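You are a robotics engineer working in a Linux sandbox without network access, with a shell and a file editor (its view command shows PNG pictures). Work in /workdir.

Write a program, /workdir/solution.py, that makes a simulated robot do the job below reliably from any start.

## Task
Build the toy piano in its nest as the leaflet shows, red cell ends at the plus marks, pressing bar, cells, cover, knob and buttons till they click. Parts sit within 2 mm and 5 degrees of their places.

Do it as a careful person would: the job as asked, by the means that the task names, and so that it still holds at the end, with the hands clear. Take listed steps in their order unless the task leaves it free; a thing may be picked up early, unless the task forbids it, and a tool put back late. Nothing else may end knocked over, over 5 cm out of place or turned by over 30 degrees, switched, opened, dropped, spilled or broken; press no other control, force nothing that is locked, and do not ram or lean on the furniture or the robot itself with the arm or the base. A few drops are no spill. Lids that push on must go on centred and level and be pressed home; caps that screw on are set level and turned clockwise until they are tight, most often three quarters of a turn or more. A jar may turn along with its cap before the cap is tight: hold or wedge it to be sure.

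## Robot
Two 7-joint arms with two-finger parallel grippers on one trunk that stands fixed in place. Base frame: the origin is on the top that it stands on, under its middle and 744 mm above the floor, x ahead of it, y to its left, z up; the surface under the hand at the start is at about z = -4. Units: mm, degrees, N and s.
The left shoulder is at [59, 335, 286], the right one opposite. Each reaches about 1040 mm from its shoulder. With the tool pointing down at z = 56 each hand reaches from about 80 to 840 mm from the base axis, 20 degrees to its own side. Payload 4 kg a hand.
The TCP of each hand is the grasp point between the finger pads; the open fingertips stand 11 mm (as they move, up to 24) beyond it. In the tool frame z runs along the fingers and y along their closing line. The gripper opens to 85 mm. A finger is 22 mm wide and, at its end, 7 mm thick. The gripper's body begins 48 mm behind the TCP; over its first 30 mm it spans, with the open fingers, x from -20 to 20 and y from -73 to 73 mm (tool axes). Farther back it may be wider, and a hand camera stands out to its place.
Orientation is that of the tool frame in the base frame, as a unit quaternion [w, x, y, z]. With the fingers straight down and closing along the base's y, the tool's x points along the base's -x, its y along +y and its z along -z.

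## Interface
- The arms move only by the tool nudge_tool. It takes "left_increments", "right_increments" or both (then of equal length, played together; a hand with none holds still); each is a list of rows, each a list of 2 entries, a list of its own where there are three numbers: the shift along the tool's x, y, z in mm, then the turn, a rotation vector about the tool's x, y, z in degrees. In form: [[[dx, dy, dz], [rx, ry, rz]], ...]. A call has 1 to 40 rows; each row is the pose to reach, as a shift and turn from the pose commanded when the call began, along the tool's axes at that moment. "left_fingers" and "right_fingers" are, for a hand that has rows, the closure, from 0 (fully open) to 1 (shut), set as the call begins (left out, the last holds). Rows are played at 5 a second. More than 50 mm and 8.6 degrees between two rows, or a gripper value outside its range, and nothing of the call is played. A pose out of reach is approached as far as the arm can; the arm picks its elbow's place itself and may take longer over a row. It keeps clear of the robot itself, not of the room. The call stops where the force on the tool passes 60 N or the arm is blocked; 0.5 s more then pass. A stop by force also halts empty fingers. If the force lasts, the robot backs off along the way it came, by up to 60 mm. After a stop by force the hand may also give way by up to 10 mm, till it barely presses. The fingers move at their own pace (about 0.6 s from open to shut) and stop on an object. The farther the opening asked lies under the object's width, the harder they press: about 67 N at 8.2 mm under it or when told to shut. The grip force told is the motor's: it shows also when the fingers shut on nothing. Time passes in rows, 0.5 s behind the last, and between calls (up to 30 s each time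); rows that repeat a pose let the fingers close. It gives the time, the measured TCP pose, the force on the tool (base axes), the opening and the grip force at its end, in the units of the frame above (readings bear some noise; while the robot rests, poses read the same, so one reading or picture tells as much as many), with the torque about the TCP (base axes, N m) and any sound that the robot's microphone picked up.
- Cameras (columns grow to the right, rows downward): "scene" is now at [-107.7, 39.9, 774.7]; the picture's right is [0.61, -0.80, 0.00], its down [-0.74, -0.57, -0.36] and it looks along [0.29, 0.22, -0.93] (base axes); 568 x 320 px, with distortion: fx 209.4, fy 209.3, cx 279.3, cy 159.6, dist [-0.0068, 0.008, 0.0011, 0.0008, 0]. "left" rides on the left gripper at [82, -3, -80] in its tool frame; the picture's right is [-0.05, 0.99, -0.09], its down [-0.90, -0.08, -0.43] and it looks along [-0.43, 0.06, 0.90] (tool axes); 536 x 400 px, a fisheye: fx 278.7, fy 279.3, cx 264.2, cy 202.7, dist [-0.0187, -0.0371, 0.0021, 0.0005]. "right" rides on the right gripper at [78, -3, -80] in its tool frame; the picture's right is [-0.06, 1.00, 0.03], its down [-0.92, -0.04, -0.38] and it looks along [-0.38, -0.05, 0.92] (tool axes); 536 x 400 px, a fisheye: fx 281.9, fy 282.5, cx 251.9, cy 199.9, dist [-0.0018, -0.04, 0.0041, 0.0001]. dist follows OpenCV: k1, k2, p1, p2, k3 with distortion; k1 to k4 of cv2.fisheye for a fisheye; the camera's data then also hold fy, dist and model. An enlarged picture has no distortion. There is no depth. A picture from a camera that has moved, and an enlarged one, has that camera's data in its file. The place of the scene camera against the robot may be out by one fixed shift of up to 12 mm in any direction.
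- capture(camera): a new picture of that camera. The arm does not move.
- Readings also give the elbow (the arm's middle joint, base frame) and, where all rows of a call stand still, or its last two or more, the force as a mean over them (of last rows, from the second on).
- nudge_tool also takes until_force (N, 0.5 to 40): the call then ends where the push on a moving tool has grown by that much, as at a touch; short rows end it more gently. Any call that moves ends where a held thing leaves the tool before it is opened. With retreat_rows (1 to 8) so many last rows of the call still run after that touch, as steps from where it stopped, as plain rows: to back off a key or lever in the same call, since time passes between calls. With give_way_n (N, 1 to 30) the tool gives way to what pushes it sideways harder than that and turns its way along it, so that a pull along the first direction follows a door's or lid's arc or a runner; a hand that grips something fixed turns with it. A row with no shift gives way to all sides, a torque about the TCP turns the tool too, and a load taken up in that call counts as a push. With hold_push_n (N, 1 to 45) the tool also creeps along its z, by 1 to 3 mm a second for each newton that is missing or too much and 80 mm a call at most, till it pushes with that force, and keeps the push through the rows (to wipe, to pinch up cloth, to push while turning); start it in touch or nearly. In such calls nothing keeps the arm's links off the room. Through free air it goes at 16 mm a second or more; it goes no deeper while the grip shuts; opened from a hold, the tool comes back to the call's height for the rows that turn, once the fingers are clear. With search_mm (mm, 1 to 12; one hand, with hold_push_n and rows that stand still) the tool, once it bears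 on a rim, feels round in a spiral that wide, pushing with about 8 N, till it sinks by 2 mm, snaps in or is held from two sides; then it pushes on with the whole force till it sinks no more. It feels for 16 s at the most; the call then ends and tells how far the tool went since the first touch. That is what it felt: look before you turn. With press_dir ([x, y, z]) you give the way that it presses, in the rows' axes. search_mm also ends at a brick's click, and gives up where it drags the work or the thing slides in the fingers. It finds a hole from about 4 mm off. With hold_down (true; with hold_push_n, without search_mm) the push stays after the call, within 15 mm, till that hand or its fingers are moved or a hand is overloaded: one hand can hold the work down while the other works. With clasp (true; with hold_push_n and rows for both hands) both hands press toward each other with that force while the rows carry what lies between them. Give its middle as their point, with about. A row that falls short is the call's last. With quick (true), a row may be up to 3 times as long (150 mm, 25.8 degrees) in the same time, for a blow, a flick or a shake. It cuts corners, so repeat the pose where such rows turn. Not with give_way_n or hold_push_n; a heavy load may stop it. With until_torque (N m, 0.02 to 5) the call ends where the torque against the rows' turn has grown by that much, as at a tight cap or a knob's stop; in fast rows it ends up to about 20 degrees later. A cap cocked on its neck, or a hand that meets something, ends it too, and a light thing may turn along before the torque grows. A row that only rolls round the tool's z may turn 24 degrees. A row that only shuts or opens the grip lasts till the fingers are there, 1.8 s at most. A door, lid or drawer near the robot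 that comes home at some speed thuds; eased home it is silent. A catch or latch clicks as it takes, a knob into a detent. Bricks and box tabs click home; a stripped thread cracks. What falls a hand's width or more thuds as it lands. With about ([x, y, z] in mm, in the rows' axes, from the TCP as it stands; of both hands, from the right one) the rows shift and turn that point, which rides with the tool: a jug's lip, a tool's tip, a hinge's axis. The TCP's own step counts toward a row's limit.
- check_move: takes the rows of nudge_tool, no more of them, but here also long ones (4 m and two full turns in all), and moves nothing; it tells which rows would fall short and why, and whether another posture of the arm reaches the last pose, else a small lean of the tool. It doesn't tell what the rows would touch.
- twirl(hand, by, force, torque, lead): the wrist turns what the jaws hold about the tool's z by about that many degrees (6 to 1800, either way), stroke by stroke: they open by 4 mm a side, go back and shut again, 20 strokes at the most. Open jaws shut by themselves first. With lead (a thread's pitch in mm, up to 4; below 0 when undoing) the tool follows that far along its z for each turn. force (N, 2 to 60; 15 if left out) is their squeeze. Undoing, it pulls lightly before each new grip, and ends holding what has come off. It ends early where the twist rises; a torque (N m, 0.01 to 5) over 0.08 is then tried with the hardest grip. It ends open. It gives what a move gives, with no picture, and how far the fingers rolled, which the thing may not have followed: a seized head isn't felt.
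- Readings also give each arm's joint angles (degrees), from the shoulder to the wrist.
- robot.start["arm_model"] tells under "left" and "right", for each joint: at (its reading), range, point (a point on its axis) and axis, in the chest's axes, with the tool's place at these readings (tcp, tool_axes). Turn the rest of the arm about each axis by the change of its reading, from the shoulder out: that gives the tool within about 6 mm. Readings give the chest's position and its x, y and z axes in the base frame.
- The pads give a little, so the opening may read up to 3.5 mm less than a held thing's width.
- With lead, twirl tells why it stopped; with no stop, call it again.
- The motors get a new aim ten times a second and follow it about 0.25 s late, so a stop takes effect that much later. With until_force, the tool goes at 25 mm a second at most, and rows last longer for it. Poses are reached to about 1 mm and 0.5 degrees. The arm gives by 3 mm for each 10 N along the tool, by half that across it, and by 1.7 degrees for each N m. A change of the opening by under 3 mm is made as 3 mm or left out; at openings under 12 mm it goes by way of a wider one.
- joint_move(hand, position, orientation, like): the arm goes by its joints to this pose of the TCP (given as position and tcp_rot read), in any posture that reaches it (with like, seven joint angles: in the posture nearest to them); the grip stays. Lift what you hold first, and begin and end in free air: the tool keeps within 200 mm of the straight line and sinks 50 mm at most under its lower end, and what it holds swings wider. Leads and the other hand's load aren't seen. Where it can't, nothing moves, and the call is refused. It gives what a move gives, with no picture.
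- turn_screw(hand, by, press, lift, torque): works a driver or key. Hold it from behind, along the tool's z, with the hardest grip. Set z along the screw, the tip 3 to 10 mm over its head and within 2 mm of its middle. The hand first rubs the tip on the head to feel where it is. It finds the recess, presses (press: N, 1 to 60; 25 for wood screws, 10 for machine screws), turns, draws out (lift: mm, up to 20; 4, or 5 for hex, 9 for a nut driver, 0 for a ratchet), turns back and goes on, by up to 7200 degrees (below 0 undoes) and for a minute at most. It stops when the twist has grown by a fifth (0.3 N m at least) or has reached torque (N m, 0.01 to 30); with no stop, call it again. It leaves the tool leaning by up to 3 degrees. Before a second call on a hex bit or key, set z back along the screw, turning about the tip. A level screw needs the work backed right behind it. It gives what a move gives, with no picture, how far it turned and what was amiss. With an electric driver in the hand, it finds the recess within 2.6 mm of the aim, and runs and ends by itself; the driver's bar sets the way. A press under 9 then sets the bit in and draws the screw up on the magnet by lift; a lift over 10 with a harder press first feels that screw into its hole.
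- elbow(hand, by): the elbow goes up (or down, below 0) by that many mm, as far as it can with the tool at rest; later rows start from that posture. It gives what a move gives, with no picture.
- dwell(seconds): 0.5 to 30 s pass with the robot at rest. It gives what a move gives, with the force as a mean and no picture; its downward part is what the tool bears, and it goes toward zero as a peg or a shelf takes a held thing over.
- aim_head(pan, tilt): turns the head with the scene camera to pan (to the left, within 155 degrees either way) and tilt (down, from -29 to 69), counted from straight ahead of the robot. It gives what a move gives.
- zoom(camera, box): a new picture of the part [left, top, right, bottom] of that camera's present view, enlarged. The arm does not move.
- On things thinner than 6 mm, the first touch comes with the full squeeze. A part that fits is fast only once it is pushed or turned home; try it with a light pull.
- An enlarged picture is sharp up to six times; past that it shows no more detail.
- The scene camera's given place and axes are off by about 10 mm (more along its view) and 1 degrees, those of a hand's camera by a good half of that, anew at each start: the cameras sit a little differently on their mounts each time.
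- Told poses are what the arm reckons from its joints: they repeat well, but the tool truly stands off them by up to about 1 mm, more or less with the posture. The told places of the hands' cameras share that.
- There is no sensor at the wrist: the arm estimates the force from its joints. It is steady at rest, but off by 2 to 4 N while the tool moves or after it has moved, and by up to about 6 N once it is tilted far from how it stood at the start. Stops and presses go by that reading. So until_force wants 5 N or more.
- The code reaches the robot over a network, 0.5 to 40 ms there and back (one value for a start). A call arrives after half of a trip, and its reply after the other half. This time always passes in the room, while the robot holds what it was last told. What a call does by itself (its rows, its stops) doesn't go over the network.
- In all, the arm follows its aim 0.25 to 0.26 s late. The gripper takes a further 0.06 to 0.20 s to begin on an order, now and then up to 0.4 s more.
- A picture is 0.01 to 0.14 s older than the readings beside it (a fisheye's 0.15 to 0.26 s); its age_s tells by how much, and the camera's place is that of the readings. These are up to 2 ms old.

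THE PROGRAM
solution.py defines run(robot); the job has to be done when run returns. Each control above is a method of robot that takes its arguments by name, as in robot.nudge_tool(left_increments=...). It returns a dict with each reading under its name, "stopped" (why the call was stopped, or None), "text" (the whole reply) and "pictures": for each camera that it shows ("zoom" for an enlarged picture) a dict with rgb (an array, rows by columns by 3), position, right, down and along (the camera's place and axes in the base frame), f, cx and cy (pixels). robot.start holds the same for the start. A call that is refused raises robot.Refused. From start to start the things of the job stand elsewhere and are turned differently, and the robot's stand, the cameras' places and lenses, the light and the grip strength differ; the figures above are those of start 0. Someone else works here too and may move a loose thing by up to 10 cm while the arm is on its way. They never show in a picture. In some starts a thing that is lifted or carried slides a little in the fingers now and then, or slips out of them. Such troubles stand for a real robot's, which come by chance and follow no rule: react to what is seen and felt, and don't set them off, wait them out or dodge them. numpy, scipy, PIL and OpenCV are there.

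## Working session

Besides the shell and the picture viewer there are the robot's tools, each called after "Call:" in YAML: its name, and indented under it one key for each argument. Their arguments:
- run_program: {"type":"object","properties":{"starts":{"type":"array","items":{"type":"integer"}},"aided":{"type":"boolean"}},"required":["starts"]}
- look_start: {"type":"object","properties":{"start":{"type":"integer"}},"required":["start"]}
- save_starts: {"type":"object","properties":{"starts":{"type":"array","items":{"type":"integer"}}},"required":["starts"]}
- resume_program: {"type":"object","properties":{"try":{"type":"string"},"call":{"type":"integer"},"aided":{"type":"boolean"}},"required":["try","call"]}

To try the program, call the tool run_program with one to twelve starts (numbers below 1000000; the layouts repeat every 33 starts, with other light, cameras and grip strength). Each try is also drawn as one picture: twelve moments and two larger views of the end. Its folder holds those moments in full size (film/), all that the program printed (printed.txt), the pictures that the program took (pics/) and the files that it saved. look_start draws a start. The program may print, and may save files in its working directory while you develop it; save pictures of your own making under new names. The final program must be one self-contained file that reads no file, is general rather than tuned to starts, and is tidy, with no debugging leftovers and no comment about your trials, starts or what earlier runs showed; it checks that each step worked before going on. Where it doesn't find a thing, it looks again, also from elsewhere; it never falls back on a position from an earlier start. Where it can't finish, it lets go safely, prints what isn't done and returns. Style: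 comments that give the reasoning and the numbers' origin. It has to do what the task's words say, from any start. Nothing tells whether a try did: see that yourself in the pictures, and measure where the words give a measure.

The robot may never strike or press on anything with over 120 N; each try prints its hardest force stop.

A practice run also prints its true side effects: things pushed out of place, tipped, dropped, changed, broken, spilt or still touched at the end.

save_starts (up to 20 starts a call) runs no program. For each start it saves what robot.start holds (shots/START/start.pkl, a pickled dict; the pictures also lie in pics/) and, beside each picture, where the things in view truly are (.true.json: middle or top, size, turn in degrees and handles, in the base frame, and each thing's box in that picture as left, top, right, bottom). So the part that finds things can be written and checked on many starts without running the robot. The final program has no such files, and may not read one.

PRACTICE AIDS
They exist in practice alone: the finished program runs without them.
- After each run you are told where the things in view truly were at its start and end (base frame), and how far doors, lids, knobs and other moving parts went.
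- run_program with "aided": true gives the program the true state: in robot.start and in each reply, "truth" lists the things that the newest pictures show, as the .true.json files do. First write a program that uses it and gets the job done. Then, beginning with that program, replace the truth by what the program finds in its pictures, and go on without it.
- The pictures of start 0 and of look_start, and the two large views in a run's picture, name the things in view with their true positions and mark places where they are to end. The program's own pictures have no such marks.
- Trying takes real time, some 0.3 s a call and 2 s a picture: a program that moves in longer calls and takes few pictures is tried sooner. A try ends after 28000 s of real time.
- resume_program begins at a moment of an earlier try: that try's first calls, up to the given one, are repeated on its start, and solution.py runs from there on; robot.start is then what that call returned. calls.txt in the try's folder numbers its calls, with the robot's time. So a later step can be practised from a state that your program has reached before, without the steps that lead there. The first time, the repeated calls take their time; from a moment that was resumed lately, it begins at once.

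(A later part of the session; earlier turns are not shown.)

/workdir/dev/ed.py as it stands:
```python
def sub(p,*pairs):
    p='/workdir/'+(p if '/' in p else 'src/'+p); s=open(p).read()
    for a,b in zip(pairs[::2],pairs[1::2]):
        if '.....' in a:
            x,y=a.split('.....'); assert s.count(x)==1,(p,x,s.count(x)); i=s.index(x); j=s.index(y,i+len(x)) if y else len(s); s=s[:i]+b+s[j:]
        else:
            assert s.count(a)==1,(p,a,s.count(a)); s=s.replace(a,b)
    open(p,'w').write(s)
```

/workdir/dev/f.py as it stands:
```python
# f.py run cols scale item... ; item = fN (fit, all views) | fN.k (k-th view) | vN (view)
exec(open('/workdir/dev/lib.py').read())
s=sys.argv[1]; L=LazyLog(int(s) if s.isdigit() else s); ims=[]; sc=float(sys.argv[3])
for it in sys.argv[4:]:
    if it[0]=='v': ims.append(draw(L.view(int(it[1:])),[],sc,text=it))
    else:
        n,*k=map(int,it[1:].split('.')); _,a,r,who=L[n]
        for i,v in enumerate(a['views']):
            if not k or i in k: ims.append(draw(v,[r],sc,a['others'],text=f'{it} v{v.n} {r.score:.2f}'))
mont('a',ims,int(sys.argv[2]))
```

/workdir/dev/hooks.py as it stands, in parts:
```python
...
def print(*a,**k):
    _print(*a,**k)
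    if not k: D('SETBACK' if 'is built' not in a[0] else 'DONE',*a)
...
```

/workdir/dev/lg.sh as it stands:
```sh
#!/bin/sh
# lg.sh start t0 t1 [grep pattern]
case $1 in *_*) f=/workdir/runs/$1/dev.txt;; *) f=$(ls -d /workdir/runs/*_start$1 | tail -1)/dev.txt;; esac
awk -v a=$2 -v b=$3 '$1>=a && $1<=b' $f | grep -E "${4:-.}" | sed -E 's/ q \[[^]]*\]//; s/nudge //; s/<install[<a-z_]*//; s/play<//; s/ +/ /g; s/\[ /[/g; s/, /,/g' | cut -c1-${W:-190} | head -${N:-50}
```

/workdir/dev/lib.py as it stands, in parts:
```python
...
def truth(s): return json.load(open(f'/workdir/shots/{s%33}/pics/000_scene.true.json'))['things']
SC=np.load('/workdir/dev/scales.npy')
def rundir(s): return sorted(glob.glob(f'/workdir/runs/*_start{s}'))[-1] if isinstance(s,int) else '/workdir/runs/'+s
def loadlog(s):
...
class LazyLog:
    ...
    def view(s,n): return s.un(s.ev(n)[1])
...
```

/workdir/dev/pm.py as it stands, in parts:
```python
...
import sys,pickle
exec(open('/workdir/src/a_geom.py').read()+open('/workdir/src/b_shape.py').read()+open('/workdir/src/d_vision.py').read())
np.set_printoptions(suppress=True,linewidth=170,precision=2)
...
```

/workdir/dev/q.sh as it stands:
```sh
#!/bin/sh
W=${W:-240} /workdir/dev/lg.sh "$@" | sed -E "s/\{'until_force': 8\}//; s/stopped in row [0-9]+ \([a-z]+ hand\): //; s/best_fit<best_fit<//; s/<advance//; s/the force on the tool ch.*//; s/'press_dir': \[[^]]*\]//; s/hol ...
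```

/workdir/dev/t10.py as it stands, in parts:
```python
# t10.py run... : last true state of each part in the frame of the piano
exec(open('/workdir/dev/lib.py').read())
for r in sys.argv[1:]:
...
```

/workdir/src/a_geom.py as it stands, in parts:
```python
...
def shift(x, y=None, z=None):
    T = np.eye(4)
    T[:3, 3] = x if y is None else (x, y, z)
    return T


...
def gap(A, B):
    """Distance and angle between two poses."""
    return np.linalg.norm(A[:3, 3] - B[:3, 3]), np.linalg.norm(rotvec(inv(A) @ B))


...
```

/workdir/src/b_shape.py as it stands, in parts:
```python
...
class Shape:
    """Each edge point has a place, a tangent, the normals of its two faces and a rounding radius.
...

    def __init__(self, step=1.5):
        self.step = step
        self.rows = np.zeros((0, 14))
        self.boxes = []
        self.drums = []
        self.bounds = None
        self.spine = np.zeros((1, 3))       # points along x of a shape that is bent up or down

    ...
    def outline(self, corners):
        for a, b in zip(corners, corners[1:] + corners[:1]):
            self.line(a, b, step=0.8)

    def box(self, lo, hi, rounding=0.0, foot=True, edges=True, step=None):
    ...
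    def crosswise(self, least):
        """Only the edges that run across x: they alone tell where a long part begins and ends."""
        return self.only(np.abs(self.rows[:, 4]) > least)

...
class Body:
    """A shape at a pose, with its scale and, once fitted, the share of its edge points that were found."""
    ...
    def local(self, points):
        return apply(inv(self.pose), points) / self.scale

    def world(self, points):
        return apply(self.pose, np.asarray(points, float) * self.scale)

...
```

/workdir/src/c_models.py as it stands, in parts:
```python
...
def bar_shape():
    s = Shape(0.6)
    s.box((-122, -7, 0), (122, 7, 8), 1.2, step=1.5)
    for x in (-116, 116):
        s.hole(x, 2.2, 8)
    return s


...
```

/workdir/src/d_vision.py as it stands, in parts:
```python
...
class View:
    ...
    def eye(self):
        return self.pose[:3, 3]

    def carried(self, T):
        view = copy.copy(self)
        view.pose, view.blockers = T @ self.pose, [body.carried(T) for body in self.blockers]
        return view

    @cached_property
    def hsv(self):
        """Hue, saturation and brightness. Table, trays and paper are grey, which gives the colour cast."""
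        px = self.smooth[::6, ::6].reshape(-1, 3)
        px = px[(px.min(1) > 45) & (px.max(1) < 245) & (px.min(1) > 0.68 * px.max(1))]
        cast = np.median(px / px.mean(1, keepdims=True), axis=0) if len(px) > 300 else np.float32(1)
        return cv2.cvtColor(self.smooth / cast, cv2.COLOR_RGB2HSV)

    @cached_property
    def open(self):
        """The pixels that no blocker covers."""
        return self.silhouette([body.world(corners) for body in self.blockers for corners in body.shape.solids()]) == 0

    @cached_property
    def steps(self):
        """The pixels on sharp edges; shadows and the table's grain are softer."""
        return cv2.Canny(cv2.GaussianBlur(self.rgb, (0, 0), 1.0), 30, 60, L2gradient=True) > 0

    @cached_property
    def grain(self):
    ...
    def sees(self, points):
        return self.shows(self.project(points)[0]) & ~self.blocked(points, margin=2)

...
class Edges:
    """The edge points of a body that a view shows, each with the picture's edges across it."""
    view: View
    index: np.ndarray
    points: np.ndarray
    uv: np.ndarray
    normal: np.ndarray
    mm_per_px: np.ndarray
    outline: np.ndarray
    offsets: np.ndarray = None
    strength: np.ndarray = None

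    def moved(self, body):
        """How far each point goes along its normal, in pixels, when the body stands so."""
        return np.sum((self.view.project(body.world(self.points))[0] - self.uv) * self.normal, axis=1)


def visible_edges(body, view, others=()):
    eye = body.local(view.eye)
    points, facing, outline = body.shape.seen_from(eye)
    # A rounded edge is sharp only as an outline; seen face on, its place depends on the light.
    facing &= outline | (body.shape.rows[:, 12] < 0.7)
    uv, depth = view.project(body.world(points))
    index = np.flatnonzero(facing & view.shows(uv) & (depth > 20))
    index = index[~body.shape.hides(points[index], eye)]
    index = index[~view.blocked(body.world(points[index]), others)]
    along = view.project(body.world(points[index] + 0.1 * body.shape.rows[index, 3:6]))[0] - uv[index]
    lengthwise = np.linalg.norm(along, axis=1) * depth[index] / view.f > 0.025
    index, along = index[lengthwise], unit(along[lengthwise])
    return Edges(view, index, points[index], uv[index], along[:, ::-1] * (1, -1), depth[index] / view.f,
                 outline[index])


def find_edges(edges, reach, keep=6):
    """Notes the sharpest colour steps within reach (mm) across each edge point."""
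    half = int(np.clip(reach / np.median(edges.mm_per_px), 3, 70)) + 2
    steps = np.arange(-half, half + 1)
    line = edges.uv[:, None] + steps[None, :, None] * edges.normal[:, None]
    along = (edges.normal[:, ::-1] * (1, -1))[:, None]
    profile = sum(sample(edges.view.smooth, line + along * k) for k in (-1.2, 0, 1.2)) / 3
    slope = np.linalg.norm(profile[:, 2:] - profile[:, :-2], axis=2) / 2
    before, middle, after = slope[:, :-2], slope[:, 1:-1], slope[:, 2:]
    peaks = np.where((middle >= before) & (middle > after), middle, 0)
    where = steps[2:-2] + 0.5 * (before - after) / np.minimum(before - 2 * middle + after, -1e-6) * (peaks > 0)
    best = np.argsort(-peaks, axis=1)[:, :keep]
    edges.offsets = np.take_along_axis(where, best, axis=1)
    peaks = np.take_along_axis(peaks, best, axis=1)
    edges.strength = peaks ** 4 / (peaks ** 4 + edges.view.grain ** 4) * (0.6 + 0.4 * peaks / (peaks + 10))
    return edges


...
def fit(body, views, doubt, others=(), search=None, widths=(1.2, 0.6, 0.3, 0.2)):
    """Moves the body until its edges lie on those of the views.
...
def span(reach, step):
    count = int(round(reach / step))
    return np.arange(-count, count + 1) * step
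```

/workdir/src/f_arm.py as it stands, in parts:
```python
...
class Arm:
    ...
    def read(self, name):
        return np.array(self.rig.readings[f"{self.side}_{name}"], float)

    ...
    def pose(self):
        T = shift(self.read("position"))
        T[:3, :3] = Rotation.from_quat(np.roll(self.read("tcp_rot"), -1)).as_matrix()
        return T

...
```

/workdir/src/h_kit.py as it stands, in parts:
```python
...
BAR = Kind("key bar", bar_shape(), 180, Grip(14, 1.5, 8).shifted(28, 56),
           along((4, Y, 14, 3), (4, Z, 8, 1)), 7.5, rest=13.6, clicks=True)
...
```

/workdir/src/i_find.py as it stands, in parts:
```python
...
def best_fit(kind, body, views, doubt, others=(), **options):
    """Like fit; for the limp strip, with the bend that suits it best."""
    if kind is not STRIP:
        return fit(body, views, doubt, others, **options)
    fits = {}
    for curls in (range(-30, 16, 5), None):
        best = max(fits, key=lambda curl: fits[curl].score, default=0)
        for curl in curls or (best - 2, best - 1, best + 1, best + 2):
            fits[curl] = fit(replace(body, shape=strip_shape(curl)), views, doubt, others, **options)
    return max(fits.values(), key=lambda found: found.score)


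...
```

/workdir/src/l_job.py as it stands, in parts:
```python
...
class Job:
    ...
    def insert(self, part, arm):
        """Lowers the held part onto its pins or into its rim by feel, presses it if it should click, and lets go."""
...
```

```bash
cd /workdir && cat > /tmp/e.py <<'E'
import sys; sys.path.insert(0,'/workdir/dev')
from ed import sub
sub('b_shape.py','''    """

    def __init__(self, step=1.5):''','''    """
    grey = False        # whether each of its edges is known to have grey on one side

    def __init__(self, step=1.5):''')
sub('c_models.py','''    s = Shape(0.6)
    s.box((-122, -7, 0)''','''    s = Shape(0.6)
    s.grey = True
    s.box((-122, -7, 0)''')
sub('d_vision.py','''    @cached_property
    def hsv(self):.....    @cached_property
    def open''','''    @cached_property
    def cast(self):
        """Table, trays and paper are grey, which gives the colour cast."""
        px = self.smooth[::6, ::6].reshape(-1, 3)
        px = px[(px.min(1) > 45) & (px.max(1) < 245) & (px.min(1) > 0.68 * px.max(1))]
        return np.median(px / px.mean(1, keepdims=True), axis=0) if len(px) > 300 else np.float32(1)

    @cached_property
    def hsv(self):
        return cv2.cvtColor(self.smooth / self.cast, cv2.COLOR_RGB2HSV)

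''','''    outline: np.ndarray
''','''    grey: bool
''','''depth[index] / view.f,
                 outline[index])''','''depth[index] / view.f, body.shape.grey)''',
'''    where = steps[2:-2]''','''    if edges.grey:
        # The base's rims and posts lie close by the bar's ends and holes, but 3 pixels off they are blue on both sides.
        colour = np.pad(np.ptp(profile / edges.view.cast, axis=2), ((0, 0), (1, 1)), "edge")
        peaks *= np.minimum(colour[:, :-6], colour[:, 6:]) < 30
    where = steps[2:-2]''')
E
grep -n "\.outline\b" src/*.py | grep -v "s\.outline(" ; python /tmp/e.py; cat > dev/t11.py <<'E'
exec(open('/workdir/dev/lib.py').read())
for r in sys.argv[1:]:
  for d in sorted(glob.glob('/workdir/runs/'+r+'*')):
    L=LazyLog(os.path.basename(d)); n=len(BAR.shape.rows); out=[]
    idx=[i for i,e in enumerate(L.raw) if e[0]=='fit' and 'best_fit<measure' in e[3] and len(e[1]['body']['shape']['rows'])==n]
    for i in idx[:2]:
        _,a,res,who=L[i]; line='%s f%d old %.2f'%(d[-11:],i,res.score)
        for grey in (False,True):
            sh=copy.copy(BAR.shape); sh.grey=grey; line+=' |'
            for dx in (0,-3,3,-6,6):
                b=replace(a['body'],shape=sh,pose=a['body'].pose@shift(X*dx))
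                f=fit(b,a['views'],a['doubt'],widths=a['widths'],search=(span(9,0.5),0,span(2,0.5),0,span(3,0.5),0,0))
                end=max((X*116,-X*116),key=lambda p:sum(v.sees(res.world(p+Z*8)[None])[0] for v in a['views']))
                e=res.local(f.world(end))-end; line+=' %4.1f,%4.1f'%(e[0],e[2])
            line+=' %.2f'%f.score
        print(line)
E
python dev/t11.py 024 018
```

```text
024_start17 f244 old 0.98 | -0.3,-0.2 -0.3,-0.2  8.0,-4.4 -0.3,-0.1  9.6,-0.2 0.94 | -0.3,-0.2 -0.3,-0.2  8.0,-4.4 -0.3,-0.1 10.4,-0.1 0.94
024_start17 f249 old 0.97 |  0.0,-0.0  2.9,-0.1  4.2,-0.2 -0.0, 0.0  8.4,-0.2 0.91 |  0.0, 0.0 -0.0, 0.0  0.0,-0.0 -0.0, 0.0  7.5,-0.1 0.91
024_start18 f244 old 0.93 |  0.0, 0.0 -4.2, 0.1 -0.6, 0.0 -0.1, 0.1  2.1,-0.0 0.92 | -0.0,-0.0 -4.2, 0.1 -4.1, 0.1 -4.2, 0.1  0.0,-0.1 0.93
024_start18 f249 old 0.89 |  0.0, 0.0 -6.5,-0.0  0.0, 0.0 -2.5,-0.1  4.6, 0.1 0.89 | -6.5, 0.0 -6.5,-0.0 -6.5, 0.0 -6.6,-0.1  2.1, 0.0 0.86
024_start23 f250 old 0.97 |  0.0, 0.0 -0.0,-0.3  0.0, 0.3 -5.0, 0.1  0.1, 0.6 0.95 | -0.0,-0.1 -0.1,-0.4  0.0, 0.2 -0.1,-0.6  0.1, 0.5 0.95
024_start23 f255 old 0.94 |  0.0, 0.0 -0.0,-0.2  0.0, 0.2 -0.1,-0.4  0.1, 0.6 0.93 |  0.0, 0.0 -0.0,-0.2  0.0, 0.2 -0.1,-0.6  0.1, 0.5 0.93
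024_start26 f249 old 0.95 |  0.0, 0.0 -0.0, 0.1 -2.0,-0.2 -2.0,-0.1  2.6,-0.2 0.95 | -2.0,-0.2 -2.0,-0.1 -2.0,-0.2 -2.0,-0.1 -2.0,-0.2 0.99
024_start26 f254 old 0.99 |  7.7,-0.0 -0.0, 0.0  4.0,-0.2  1.9, 0.0  4.1,-0.3 0.95 |  0.0, 0.0 -0.0, 0.0  0.0,-0.0 -0.0, 0.1  4.3,-0.2 0.92
024_start28 f244 old 1.00 | -0.0, 0.0 -4.5,-0.1  2.4,-0.1 -0.2, 0.1  5.6,-0.1 1.00 | -0.0, 0.0 -4.5,-0.1  0.0,-0.0 -0.2, 0.1  5.6,-0.1 1.00
024_start28 f249 old 1.00 | -0.0, 0.0 -4.3,-0.1  2.8,-0.1  1.3, 0.0  6.0,-0.1 1.00 | -0.0, 0.0 -4.3,-0.1  0.5,-0.1 -4.4,-0.1  6.0,-0.0 0.99
024_start38 f244 old 0.91 | -0.0, 0.0  0.0, 0.1 -4.1, 0.1  0.0, 0.1  0.0,-0.0 0.91 | -0.0, 0.0  0.0, 0.1 -4.1, 0.1  0.0, 0.1  0.0,-0.0 0.91
024_start38 f249 old 0.98 | -0.0, 0.0  2.7,-0.4 -0.0,-0.0 -0.1,-0.1  1.9,-0.3 0.96 | -0.0, 0.0 -0.0,-0.1 -0.0,-0.0 -0.1,-0.1 -0.0, 0.0 0.98
024_start40 f244 old 0.97 |  0.0, 0.0  3.5, 0.0  1.1,-0.0  1.1,-0.0  3.5,-0.0 0.94 |  0.0, 0.0 -0.0, 0.0  0.0, 0.0 -0.0, 0.0  0.0, 0.0 0.97
024_start40 f249 old 0.94 | -0.0, 0.0 -0.0, 0.1  5.1, 0.4 -0.0, 0.0  9.0, 0.6 0.91 | -0.0, 0.0 -0.0, 0.1  0.4, 0.3 -0.0, 0.0  0.5, 0.3 0.94
024_start49 f312 old 0.98 | -0.0, 0.0 -1.6,-0.8  5.8,-0.8 -0.1, 0.3  5.2,-0.2 0.91 |  0.3, 1.3  3.7,-0.0  6.2, 0.5 -1.1, 0.4  6.5, 1.1 0.92
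024_start49 f317 old 0.97 | -0.0, 0.0 -0.2,-0.6  3.5,-0.1 -0.4,-1.2  7.1,-0.3 0.90 |  0.0,-0.0 -0.2,-0.6  0.2, 0.7 -2.6,-1.0  7.1,-0.3 0.90
018_start10 f244 old 0.99 | -0.0,-0.0 -0.0, 0.1  0.0,-0.1 -0.0, 0.2  6.4,-0.3 0.96 | -0.0, 0.1 -0.0, 0.1  0.0,-0.1 -0.0, 0.2  7.8,-0.3 0.94
018_start10 f249 old 0.97 |  0.0,-0.0  3.4, 4.4  7.7, 4.3 -0.8, 4.5  5.5, 4.3 0.93 | -0.0, 0.0  2.8, 4.4  7.1, 4.5 -0.8, 4.5  5.8, 4.4 0.94
018_start13 f244 old 0.99 |  0.0, 0.0  4.1, 0.0  1.8,-0.2  1.0,-0.1  1.8,-0.2 0.96 | -0.0, 0.0 -0.0, 0.0  1.8,-0.2 -0.0, 0.1  1.8,-0.2 0.94
018_start13 f249 old 0.99 | -0.0, 0.0  2.2,-0.1  2.2,-0.1 -0.0, 0.0  0.0,-0.1 0.99 |  0.0,-0.0  2.2,-0.0  2.2,-0.1 -0.0, 0.0  0.0,-0.1 0.99
018_start15 f249 old 0.96 | -0.0, 0.0 -0.0, 0.0  0.0,-0.0 -0.0, 0.0  1.9,-0.4 0.93 | -0.0, 0.0 -0.0, 0.0  0.0,-0.0 -0.0, 0.0  0.0,-0.1 0.96
018_start15 f254 old 0.95 | -0.0, 0.0 -4.3,-0.1  0.0,-0.0  0.0, 0.4  0.0,-0.1 0.95 |  0.0,-0.0 -4.4,-0.1  0.0,-0.0  0.0, 0.4 -3.5,-0.3 0.91
018_start25 f271 old 0.90 | -0.0,-0.0 -0.3,-0.8  0.2, 0.7 -2.5,-7.4  0.5, 1.5 0.90 | -0.9,-3.4 -1.7,-5.6  0.3, 0.7 -2.5,-7.4  0.5, 1.5 0.90
018_start25 f276 old 0.95 | -0.0,-0.0 -3.2, 0.5  0.3, 0.8 -3.6,-0.3  7.2, 0.3 0.89 | -0.0,-0.0 -3.2, 0.5  0.3, 0.8 -3.6,-0.3  7.3, 0.2 0.89
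018_start29 f309 old 0.97 | -0.0, 0.0 -0.0, 0.1  0.0,-0.1 -6.8,-0.6  3.5, 0.3 0.92 |  0.0,-0.0 -0.0, 0.1  0.0,-0.1 -3.5,-0.3  3.5, 0.3 0.92
018_start29 f314 old 0.96 |  0.0,-0.0 -0.1, 0.0  0.1,-0.0 -0.2, 0.0  3.6,-0.8 0.91 |  0.0,-0.0 -0.1, 0.0  0.1,-0.0 -0.2, 0.0  3.6,-0.8 0.91
018_start30 f249 old 0.96 | -0.0, 0.0 -8.0, 0.8  0.0, 0.2 -8.0, 0.6  0.1, 0.3 0.97 |  0.0, 0.2  0.0,-0.0  0.1, 0.3 -0.0,-0.2  0.1, 0.5 0.95
018_start30 f254 old 0.96 | -0.0, 0.0 -0.0,-0.1 -3.3,-0.2 -10.4,-4.3  0.0, 0.2 0.96 | -0.0, 0.0 -0.0,-0.1  0.0, 0.1 -0.0,-0.2  0.0, 0.2 0.96
/018_start6 f248 old 0.99 |  0.0, 0.0  1.5,-0.1  0.0,-0.0 -0.0, 0.1  0.0,-0.1 0.99 |  0.0,-0.0 -0.0, 0.0  0.0,-0.0 -0.0, 0.1  0.0,-0.1 0.99
/018_start6 f253 old 0.98 |  0.0, 0.0 -3.5,-0.2  0.0,-0.0 -7.1,-0.1  0.0,-0.1 0.98 | -0.0, 0.0 -3.6,-0.1  0.0,-0.0 -7.1,-0.1  0.0,-0.1 0.98
/018_start9 f275 old 0.93 | -0.0, 0.0 -0.0,-0.2  0.1, 0.2 -3.1,-0.5  0.1, 0.5 0.93 | -0.0,-0.0 -0.0,-0.2  0.1, 0.2 -4.3,-5.6  0.1, 0.5 0.93
/018_start9 f280 old 0.93 | -0.0,-0.0 -0.1,-0.2  0.1, 0.2 -0.1,-0.5  0.1, 0.4 0.94 | -0.0,-0.0 -0.1,-0.2  0.1, 0.2 -8.1, 0.1  0.1, 0.4 0.94
```

```bash
cd /workdir && cat > /tmp/e.py <<'E'
import sys; sys.path.insert(0,'/workdir/dev')
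from ed import sub
sub('i_find.py','''    """Like fit; for the limp strip, with the bend that suits it best."""
''','''    """Like fit; for the plain bar, slid to where its ends are; for the limp strip, with the bend that suits it best."""
    if kind is BAR:
        rough = fit(body, views, doubt, others, **options)
        # Its sides match anywhere along it, so only its ends and holes count here.
        ends = [fit(Body(body.shape.crosswise(0.05), rough.pose @ shift(X * x), rough.scale), views,
                    (0.7, 0.3, 0, 0, 0, 0, 0), others, widths=(0.5, 0.3, 0.2)) for x in span(10, 1)]
        best = max(ends, key=lambda end: (end.score - 0.4) * end.count - 0.5 * gap(end.pose, body.pose)[0])
        return fit(replace(rough, pose=best.pose), views, doubt, others, widths=(0.5, 0.3, 0.2))
''')
E
python /tmp/e.py; sed -i "s/f=fit(b,a\['views'\],a\['doubt'\],widths=a\['widths'\],search=.*/f=best_fit(BAR,b,a['views'],a['doubt'],widths=a['widths'],search=a['search'])/" dev/t11.py; time python dev/t11.py 024 018
```

```text
024_start17 f244 old 0.98 | -0.0, 0.2 -0.0, 0.1  0.7,-4.9 -0.0, 0.2 -0.0, 0.1 0.98 | -0.0, 0.2 -0.0, 0.1  0.0,-0.1 -0.0, 0.2 -0.0, 0.1 0.98
024_start17 f249 old 0.97 | -0.0, 0.0 -0.0, 0.0 -0.0, 0.0 -0.0, 0.0 -0.0, 0.0 0.97 | -0.0, 0.0 -0.0, 0.0 -0.0, 0.0 -0.0, 0.0 -0.0, 0.0 0.97
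024_start18 f244 old 0.93 | -4.2, 0.4 -4.2, 0.4 -4.2, 0.4 -4.2, 0.4 -4.2, 0.4 0.96 | -4.2, 0.4 -4.2, 0.4 -4.2, 0.4 -4.2, 0.4 -4.2, 0.4 0.96
024_start18 f249 old 0.89 | -6.5,-0.0 -6.5,-0.0 -6.5,-0.0 -6.5,-0.0 -6.5,-0.0 0.93 | -6.5,-0.0 -6.5,-0.0 -6.5,-0.0 -6.5,-0.0 -6.5,-0.0 0.93
024_start23 f250 old 0.97 | -0.0,-0.2 -0.1,-0.3 -0.0,-0.2 -0.0,-0.2 -0.0,-0.1 0.97 | -0.0,-0.3 -0.0,-0.3 -0.0,-0.2 -0.0,-0.3 -0.0,-0.2 0.97
024_start23 f255 old 0.94 | -0.0,-0.2 -0.0,-0.2 -0.0,-0.3 -0.0,-0.2 -0.1,-0.5 0.94 | -0.1,-0.4 -0.0,-0.2 -0.1,-0.6 -0.1,-0.6 -0.1,-0.5 0.94
024_start26 f249 old 0.95 | -2.0,-0.5 -2.0,-0.6 -2.0,-0.6 -2.0,-0.6 -2.0,-0.6 0.99 | -2.0,-0.6 -2.0,-0.6 -2.0,-0.6 -2.0,-0.6 -2.0,-0.6 0.99
024_start26 f254 old 0.99 | -0.0, 0.0 -0.0, 0.0 -0.0, 0.0 -0.0, 0.0 -0.0, 0.0 0.99 | -0.0, 0.0 -0.0, 0.0 -0.0, 0.0 -0.0, 0.0 -0.0, 0.0 0.99
024_start28 f244 old 1.00 | -0.1,-0.0 -0.1,-0.0 -0.1,-0.0 -0.1,-0.0 -0.1,-0.0 1.00 | -0.1,-0.0 -0.1,-0.0 -0.1,-0.0 -0.1,-0.0 -0.1,-0.0 1.00
024_start28 f249 old 1.00 |  0.0,-0.0  0.0,-0.0  0.0,-0.0  0.0,-0.0  0.0,-0.0 0.99 |  0.0,-0.0  0.0,-0.0  0.0,-0.0  0.0,-0.0  0.0,-0.0 0.99
024_start38 f244 old 0.91 |  0.0, 0.3  0.0, 0.2  0.0, 0.3 -9.2, 0.7  0.1, 0.4 0.91 |  0.0, 0.3  0.0, 0.2  0.0, 0.3 -9.2, 0.7  0.0, 0.2 0.91
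024_start38 f249 old 0.98 | -0.0, 0.1 -0.0, 0.1  1.3,-0.1 -0.0, 0.1  2.7,-0.3 0.95 | -0.0, 0.1 -0.0, 0.1 -0.0, 0.1 -0.0, 0.0  3.3,-0.3 0.94
024_start40 f244 old 0.97 |  0.0, 0.1  0.0, 0.1  0.0, 0.0  0.0, 0.0 -0.0, 0.0 0.97 |  0.0, 0.1  0.0, 0.1  0.0, 0.0  0.0, 0.0  0.0, 0.0 0.97
024_start40 f249 old 0.94 |  0.4,-0.5  0.4,-0.5  0.5,-0.5  0.5,-0.5  0.5,-0.5 0.94 |  0.4,-0.5  0.4,-0.5  0.5,-0.5  0.4,-0.5  0.5,-0.5 0.94
024_start49 f312 old 0.98 |  0.2, 0.5  0.4, 1.5  0.3, 0.7  0.4, 1.4  0.2, 0.5 0.98 |  0.4, 1.6  0.4, 1.5  0.4, 1.5  0.4, 1.4  0.4, 1.6 0.99
024_start49 f317 old 0.97 | -0.1,-0.4 -0.2,-0.5 -0.1,-0.4 -0.2,-0.6 -0.1,-0.4 0.96 | -0.1,-0.4 -0.2,-0.5 -0.1,-0.2 -0.2,-0.6 -0.2,-0.4 0.96
018_start10 f244 old 0.99 |  0.1,-0.4  0.1,-0.4  0.1,-0.5  0.1,-0.5  0.1,-0.5 0.99 |  0.0,-0.3  0.0,-0.3 -0.3,-0.6  0.0,-0.3  0.0,-0.3 0.98
018_start10 f249 old 0.97 |  0.1,-0.8 -0.7, 4.2  0.2,-0.8 -0.7, 4.2 -0.7, 4.2 0.98 |  0.1,-0.7 -0.7, 4.2  0.1,-0.7 -0.7, 4.2 -0.7, 4.2 0.98
018_start13 f244 old 0.99 |  0.0,-0.0  0.0,-0.0  0.0,-0.0 -0.4,-0.3  0.0,-0.0 0.99 |  0.0,-0.0  0.0,-0.0  0.0,-0.0  0.0,-0.0  0.0,-0.0 0.99
018_start13 f249 old 0.99 | -0.0, 0.0 -0.0, 0.0 -0.0, 0.0 -0.0, 0.0 -0.0, 0.0 0.99 | -0.0, 0.0 -0.0, 0.0 -0.0, 0.0 -0.0, 0.0 -0.0, 0.0 0.99
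018_start15 f249 old 0.96 | -0.0, 0.3 -0.0, 0.3 -0.0, 0.2 -0.0, 0.2 -0.1, 0.5 0.96 | -0.0, 0.3 -0.0, 0.3 -0.0, 0.2 -0.0, 0.1 -0.0,-0.1 0.93
018_start15 f254 old 0.95 |  0.0,-0.5  0.1,-0.1  0.0,-0.5  0.1,-0.1  0.0,-0.4 0.95 |  0.0,-0.5  0.1,-0.1  0.0,-0.3  0.1,-0.1  0.0,-0.4 0.95
018_start25 f271 old 0.90 | -0.1,-0.4 -0.2,-0.7 -0.0,-0.1 -2.9,-8.9 -0.1,-0.3 0.93 | -0.5,-1.4 -2.5,-8.2 -0.0,-0.1 -2.9,-9.0 -2.5,-8.2 0.83
018_start25 f276 old 0.95 | -0.1,-0.3 -0.1,-0.2 -0.0,-0.1 -0.2,-0.5 -0.1,-0.3 0.94 | -0.1,-0.3 -0.1,-0.2 -0.0,-0.1 -0.2,-0.5 -0.1,-0.4 0.94
018_start29 f309 old 0.97 |  0.0,-0.1  0.0,-0.1  0.0,-0.1 -6.8,-0.7  0.0,-0.1 0.97 |  0.0,-0.1  0.0,-0.1  0.0,-0.1  0.2,-0.3  0.0,-0.1 0.97
018_start29 f314 old 0.96 | -0.0, 0.0 -0.0, 0.0 -0.0, 0.0 -7.0, 1.6  3.5,-0.8 0.91 | -0.0, 0.0 -0.0, 0.0 -0.0, 0.0 -6.1, 1.4  3.5,-0.8 0.91
018_start30 f249 old 0.96 |  0.8,-0.2  0.8,-0.3  0.8,-0.1  0.8,-0.5  0.8,-0.2 0.97 |  0.7,-0.2  0.7,-0.3  0.7,-0.2  0.8,-0.2  0.7,-0.3 0.95
018_start30 f254 old 0.96 |  0.0, 0.2  0.0, 0.2  0.0, 0.2  0.0, 0.2  0.0, 0.1 0.96 |  0.0, 0.2  0.0, 0.2  0.0, 0.2 -0.1, 1.0  0.0, 0.1 0.96
/018_start6 f248 old 0.99 |  0.0,-0.2  0.0,-0.2  0.0,-0.2  0.0,-0.2  0.0,-0.2 0.99 |  0.0,-0.2  0.0,-0.2  0.0,-0.2  0.0,-0.2  0.0,-0.2 0.99
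/018_start6 f253 old 0.98 |  0.0,-0.0  0.0,-0.0  0.0,-0.0  0.0,-0.0  0.0,-0.1 0.98 |  0.0,-0.0  0.0,-0.0  0.0,-0.0  0.0,-0.0  0.0,-0.0 0.98
/018_start9 f275 old 0.93 |  0.0, 0.1  0.0, 0.1  0.0, 0.2  0.0, 0.1  0.0, 0.1 0.93 |  0.0, 0.1  0.0, 0.1  0.0, 0.2 -1.2,-5.7  0.0, 0.1 0.93
/018_start9 f280 old 0.93 | -0.0,-0.0 -0.0,-0.0  0.0, 0.0  0.0, 0.0 -0.0,-0.0 0.93 | -0.0,-0.0 -0.0,-0.0  0.0, 0.0 -0.0, 0.0 -0.0,-0.0 0.93
real	0m55.061s
user	0m54.776s
sys	0m0.348s
```

```bash
cd /workdir && cat > /tmp/e.py <<'E'
import sys; sys.path.insert(0,'/workdir/dev')
from ed import sub
sub('b_shape.py','''    grey = False        # whether each of its edges is known to have grey on one side
''','')
sub('c_models.py','''    s.grey = True
''','')
sub('d_vision.py','''    @cached_property
    def cast(self):.....    @cached_property
    def open''','''    @cached_property
    def hsv(self):
        """Hue, saturation and brightness. Table, trays and paper are grey, which gives the colour cast."""
        px = self.smooth[::6, ::6].reshape(-1, 3)
        px = px[(px.min(1) > 45) & (px.max(1) < 245) & (px.min(1) > 0.68 * px.max(1))]
        cast = np.median(px / px.mean(1, keepdims=True), axis=0) if len(px) > 300 else np.float32(1)
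        return cv2.cvtColor(self.smooth / cast, cv2.COLOR_RGB2HSV)

''','''    grey: bool
''','',''', body.shape.grey)''',')','''    if edges.grey:.....    where = steps''','')
E
python /tmp/e.py; python dev/f.py 024_start18 3 0.75 f263 f295; N=200 W=170 dev/q.sh 024_start18 631 727 'take|close'
```

```text
 639.4 c386 l fly<travel<take 12 p [414.9,439.1,86.5] F [0.9,0.3,-1.3] o 15.7 0.0 
 641.1 c387 l move<feel<take 6  p [414.3,439.0,67.7] F [1.4,0.8,-1.1] o 15.7 0.0 
 641.1 view 136 left take
 641.1 fit#265 take [135,134,133,136] sc 0.67 n 1491 d [-0.15 0.19 -0.18] [0. 0. 0.] s 0.934
 641.1 fit#266 take [135,134,133,136] sc 0.69 n 1371 d [0.24 -0.41 0.36] [-4.27 0.02 -0.05] s 0.934
 641.1 fit#267 take [136] sc 0.77 n 342 d [0.39 0.24 -0.66] [0.45 0.09 0.11] s 0.934
 643.2 c389 l move<feel<take 7  p [410.4,440.2,57.3] F [1.4,-1.6,0.4] o 15.7 0.0 
 644.8 c390 l move<feel<take 8  p [410.9,440.4,51.5] F [2.7,-0.1,0.4] o 15.7 0.0 STOP 
 663.0 c399 l fly<travel<take 9 p [405.3,414.8,88.0] F [1.8,-0.9,-0.5] o 15.1 0.1 
 664.7 c400 l move<feel<take 6  p [405.7,415.3,69.6] F [1.1,1.5,-0.7] o 15.1 0.1 
 664.7 view 140 left take
 664.7 fit#273 take [139,138,137,140] sc 0.61 n 1459 d [0.2 7.16 -0.6 ] [-0. 0. 0.] s 0.934
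 664.7 fit#274 take [139,138,137,140] sc 0.76 n 1456 d [-0.07 2.07 0.17] [-3.56 0.08 1.58] s 0.934
 664.7 fit#275 take [140] sc 0.51 n 318 d [-0.08 0.1 -0.33] [0.11 0.33 0. ] s 0.934
 666.8 c402 l move<feel<take 7  p [402.5,415.0,68.6] F [1.1,0.7,-1.1] o 15.1 0.1 
 668.9 c403 l move<feel<take 8  p [403.2,414.2,53.2] F [0.9,0.1,0.2] o 15.1 0.1 
 670.2 c404 l grip<close_on<take 3 p [403.2,414.5,53.9] F [0.8,-0.3,3.1] o 0.0 76.1 
 670.2 SETBACK key bar: the fingers closed to 0.0 mm with 76 N on a part 7.5 mm wide
 690.2 c413 l fly<travel<take 16 p [410.0,418.8,144.5] F [1.1,-0.5,-0.5] o 15.9 0.0 
 693.9 c414 l fly<travel<take 16 p [398.8,407.6,88.1] F [1.8,2.0,0.4] o 15.9 0.0 
 695.6 c415 l move<feel<take 6  p [400.3,407.6,69.3] F [1.8,0.8,-0.7] o 15.9 0.0 
 695.6 view 144 left take
 695.6 fit#281 take [143,142,141,144] sc 0.73 n 1463 d [-0.76 -1.41 -0.33] [-0. -0. -0.] s 0.934
 695.6 fit#282 take [143,142,141,144] sc 0.72 n 1468 d [-0.14 0.8 -0.2 ] [4.58 0.03 -0.02] s 0.934
 695.6 fit#283 take [144] sc 0.83 n 358 d [0.06 -0.9 -0.25] [-0.34 0.02 -0. ] s 0.934
 697.8 c417 l move<feel<take 8  p [402.7,406.7,56.6] F [0.4,-0.8,1.3] o 15.9 0.0 
 699.4 c418 l move<feel<take 8  p [403.2,406.7,53.2] F [1.0,0.0,1.4] o 15.9 0.2 STOP 
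 719.7 c428 l fly<travel<take 9 p [397.2,381.8,78.4] F [0.6,0.7,0.1] o 15.7 0.1 
 721.4 c429 l move<feel<take 6  p [396.3,380.9,59.4] F [2.5,-1.2,0.1] o 15.7 0.0 
 721.4 view 148 left take
 721.4 fit#289 take [147,146,145,148] sc 0.90 n 1433 d [1.26 4.48 0.08] [0. 0. -0.] s 0.934
 721.4 fit#290 take [147,146,145,148] sc 0.90 n 1394 d [0.13 -0.32 0.02] [0.04 -0.02 0.11] s 0.934
 721.4 fit#291 take [148] sc 0.94 n 311 d [0.02 0.19 0.14] [0.01 -0.01 -0.13] s 0.934
 722.9 c431 l move<feel<take 4  p [397.1,382.6,53.4] F [0.3,1.2,-0.1] o 15.7 0.0 
 724.2 c432 l move<feel<take 8  p [397.4,383.2,49.8] F [0.9,1.2,0.9] o 15.7 0.4 STOP 
```

View /workdir/v/a.png

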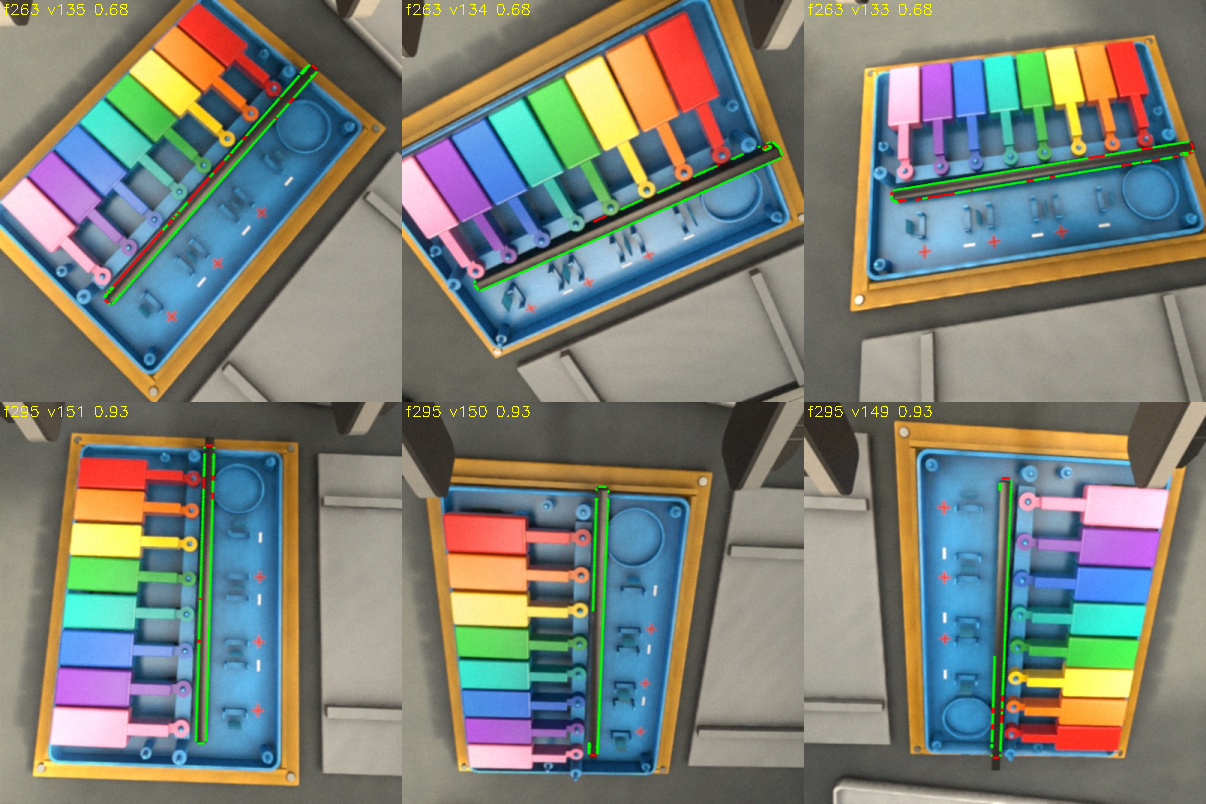

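```bash
cd /workdir && python dev/f.py 024_start20 2 1.0 f42.0 v23; N=200 W=170 dev/q.sh 024_start20 160 257 'take|close|insert'; sed -n 1,75p src/c_models.py
```

```text
 165.3 c56 l fly<travel<take 9 p [540.7,357.6,78.3] F [0.9,-0.5,0.0] o 31.2 0.1 
 167.4 c57 l move<feel<take 8  p [540.4,358.2,53.3] F [1.5,0.1,1.5] o 31.2 0.2 
 167.4 view 19 left take
 167.4 fit#36 take [18,19] sc 0.97 n 833 d [-0.13 0.18 0.09] [-0. -0. -0.] s 1.046
 167.4 fit#37 take [18,19] sc 0.97 n 834 d [-0.02 0.01 0.09] [0.69 -0.19 0.03] s 1.046
 167.4 fit#38 take [19] sc 0.99 n 394 d [-0.12 0.12 -0.11] [-0.01 0.05 -0.01] s 1.046
 169.1 c59 l move<feel<take 5  p [540.4,357.0,42.6] F [0.9,0.4,0.5] o 31.2 0.1 
 170.6 c60 l move<feel<take 5  p [539.7,357.3,33.8] F [1.4,-0.3,2.3] o 31.2 0.0 
 171.9 c61 l grip<close_on<take 3 p [540.0,356.6,33.9] F [1.2,-0.4,1.9] o 23.2 23.6 
 175.4 c62 l fly<travel<insert 20 p [356.9,404.3,86.5] F [2.4,-0.6,0.1] o 19.2 0.1 STOP the held thing left the tool; the commanded pose is
 201.4 c72 elbow l park<travel<take 0 p [140.3,783.7,310.4] F [1.6,-0.3,0.5] o 85.1 0.1 {'left hand out of reach,approached as far as the arm can': 'row 1'}
 207.6 c73 r fly<travel<take 22 p [424.8,-138.2,136.8] F [-1.2,0.9,1.7] o 30.4 0.0 
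 212.5 c74 r fly<travel<take 22 p [388.0,391.8,77.3] F [-0.7,0.0,0.9] o 30.4 0.1 
 214.7 c75 r move<feel<take 8  p [388.1,393.1,51.6] F [0.7,1.7,1.7] o 30.4 0.1 
 214.7 view 23 right take
 214.7 fit#44 take [22,21,20,23] sc 0.89 n 1906 d [0.04 0.1 -0.04] [0. 0. 0.] s 1.046
 214.7 fit#45 take [22,21,20,23] sc 0.90 n 1716 d [0. 0.01 0.02] [-0.2 -0.01 0.04] s 1.046
 214.7 fit#46 take [23] sc 0.99 n 347 d [0.23 0.41 0.14] [0.02 0.07 -0.01] s 1.046
 216.2 c77 r move<feel<take 5  p [388.1,393.4,48.6] F [0.1,-0.6,1.4] o 30.4 0.0 STOP 
 251.3 c88 l fly<travel<take 17 p [382.4,364.8,77.3] F [1.8,0.3,2.7] o 30.7 0.0 
 253.2 c89 l move<feel<take 7  p [381.2,364.4,52.8] F [0.8,1.6,3.1] o 30.7 0.1 
 253.2 view 27 left take
 253.2 fit#52 take [26,25,24,27] sc 0.94 n 1853 d [-0.06 0.05 -0.01] [-0. -0. 0.] s 1.046
 253.2 fit#53 take [26,25,24,27] sc 0.95 n 1785 d [0. -0. 0.] [-0.07 0.01 0.01] s 1.046
 253.2 fit#54 take [27] sc 0.99 n 371 d [-0.18 0.08 -0.03] [0.01 -0.03 -0. ] s 1.046
 254.7 c91 l move<feel<take 5  p [382.2,363.7,48.2] F [0.1,-0.8,2.5] o 30.7 0.1 STOP 
# ---------------------------------------------------------------------------
# The kit, measured from enlarged pictures at scale 1 (key pitch 28 mm). All its parts
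# share one scale. Base frame: origin on the floor under the middle of the row of key
# pins, x to the player's right, y away from the player.
# ---------------------------------------------------------------------------
KEY_X = (np.arange(8) - 3.5) * 28.0
CELL_X = (-36.0, 18.0, 72.0)
SOCKET_X = (-40.0, 0.0, 40.0)
MARK_X, MARK_Y = 17.2, 60.0     # polarity marks, from the middle of their cell's place
FLOOR_HEIGHT = 10.6             # the base's floor above the table


@cache
def base_shape():
    s = Shape()

    def blade(x, y, w, length, top):
        s.box((x - w, y - length, 0), (x + w, y + length, top - 2), edges=False)
        s.line((x, y - length, top), (x, y + length, top))
        for a in (-1, 1):
            s.line((x + a * w, y - length, 0), (x + a * w, y + length, 0), X * a, -Z)
            for b in (-1, 1):
                s.line((x + a * w, y + b * length, 0), (x + a * w, y + b * length, top - 2), X * a, Y * b)

    s.box((-108, -5.9, 0), (108, 5.9, 12.8), step=3)
    for x in KEY_X:
        s.pin(x, 0, 12.8, 25.05, 1.97, 1, 1.8)
    for x in np.arange(-112, 113, 28):
        blade(x, -45, 0.6, 4, 19.7)
    for x in (-100, -56, 0, 56, 100):
        s.box((x - 1.9, -82, 0), (x + 1.9, -62, 2.05))
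    for g in (-1, 1):
        s.pin(g * 56, -72, 2, 12.65, 1.97, 1, 1.8)
        for x, y, r, shoulder, tip in ((116, 0, 5, 25.6, 33.1), (118, -26, 4, 14.85, 22.05),
                                       (118, 66, 4, 14.85, 22.05)):
            s.drum((g * x, y, 0), r, shoulder)
            s.circle((g * x, y, shoulder), r, 90, 0)
            s.pin(g * x, y, shoulder, tip, 1.97, 1, 2)
    for x in (-63, -9, 45, 99):
        blade(x, 41, 1, 5, 16.1)
    for middle, g in itertools.product(CELL_X, (-1, 1)):
        x = middle + g * 18
        s.box((x - 2, 33.4, 0), (x + 2, 48.6, 3.8))
        s.box((x - 2, 31.35, 0), (x + 2, 33.4, 12.1))
        s.box((x - 2, 48.6, 0), (x + 2, 50.65, 12.1))
        # Only the stroke that plus and minus share: which is which is read from their colour.
        s.outline([(middle + g * MARK_X + a * 4.9, MARK_Y + b, 0) for a, b in ((1, 1), (-1, 1), (-1, -1), (1, -1))])
    s.circle((-96, 39, 6), 22.8, 90, 0)
    s.circle((-96, 39, 6), 21.3, 90, 180)
    s.circle((-96, 39, 0), 22.8, -90, 0)
    for lo, hi in (((-128, -99), (-125.3, 75)), ((125.3, -99), (128, 75)),
                   ((-128, -99), (128, -96.6)), ((-128, 72.6), (128, 75))):
        s.box(lo + (0,), hi + (16.2,), edges=False)
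    s.box((-136, -108, -10), (136, 84, -0.3), edges=False)
    s.box((-147, -120, -10), (147, 95, -5), edges=False)
    return s


def board_shape():
    s = Shape(1.0)
    s.box((-112.9, -11, 0), (112.9, 11, 1.6), step=3)
    for x in KEY_X:
        s.circle((x, 0, 1.6), 5)
    for x in (-56, 56):
        s.hole(x, 2.3, 1.6)
    return s


@cache
def strip_shape(curl=0.0):
    """The rubber strip, with its ends bent up (or down, below 0) by curl degrees."""
    s = Shape(1.0)
    s.box((-110, -8, 0), (110, 8, 2.8), step=2.5)
    s.boxes.clear()
    for x in KEY_X:
```

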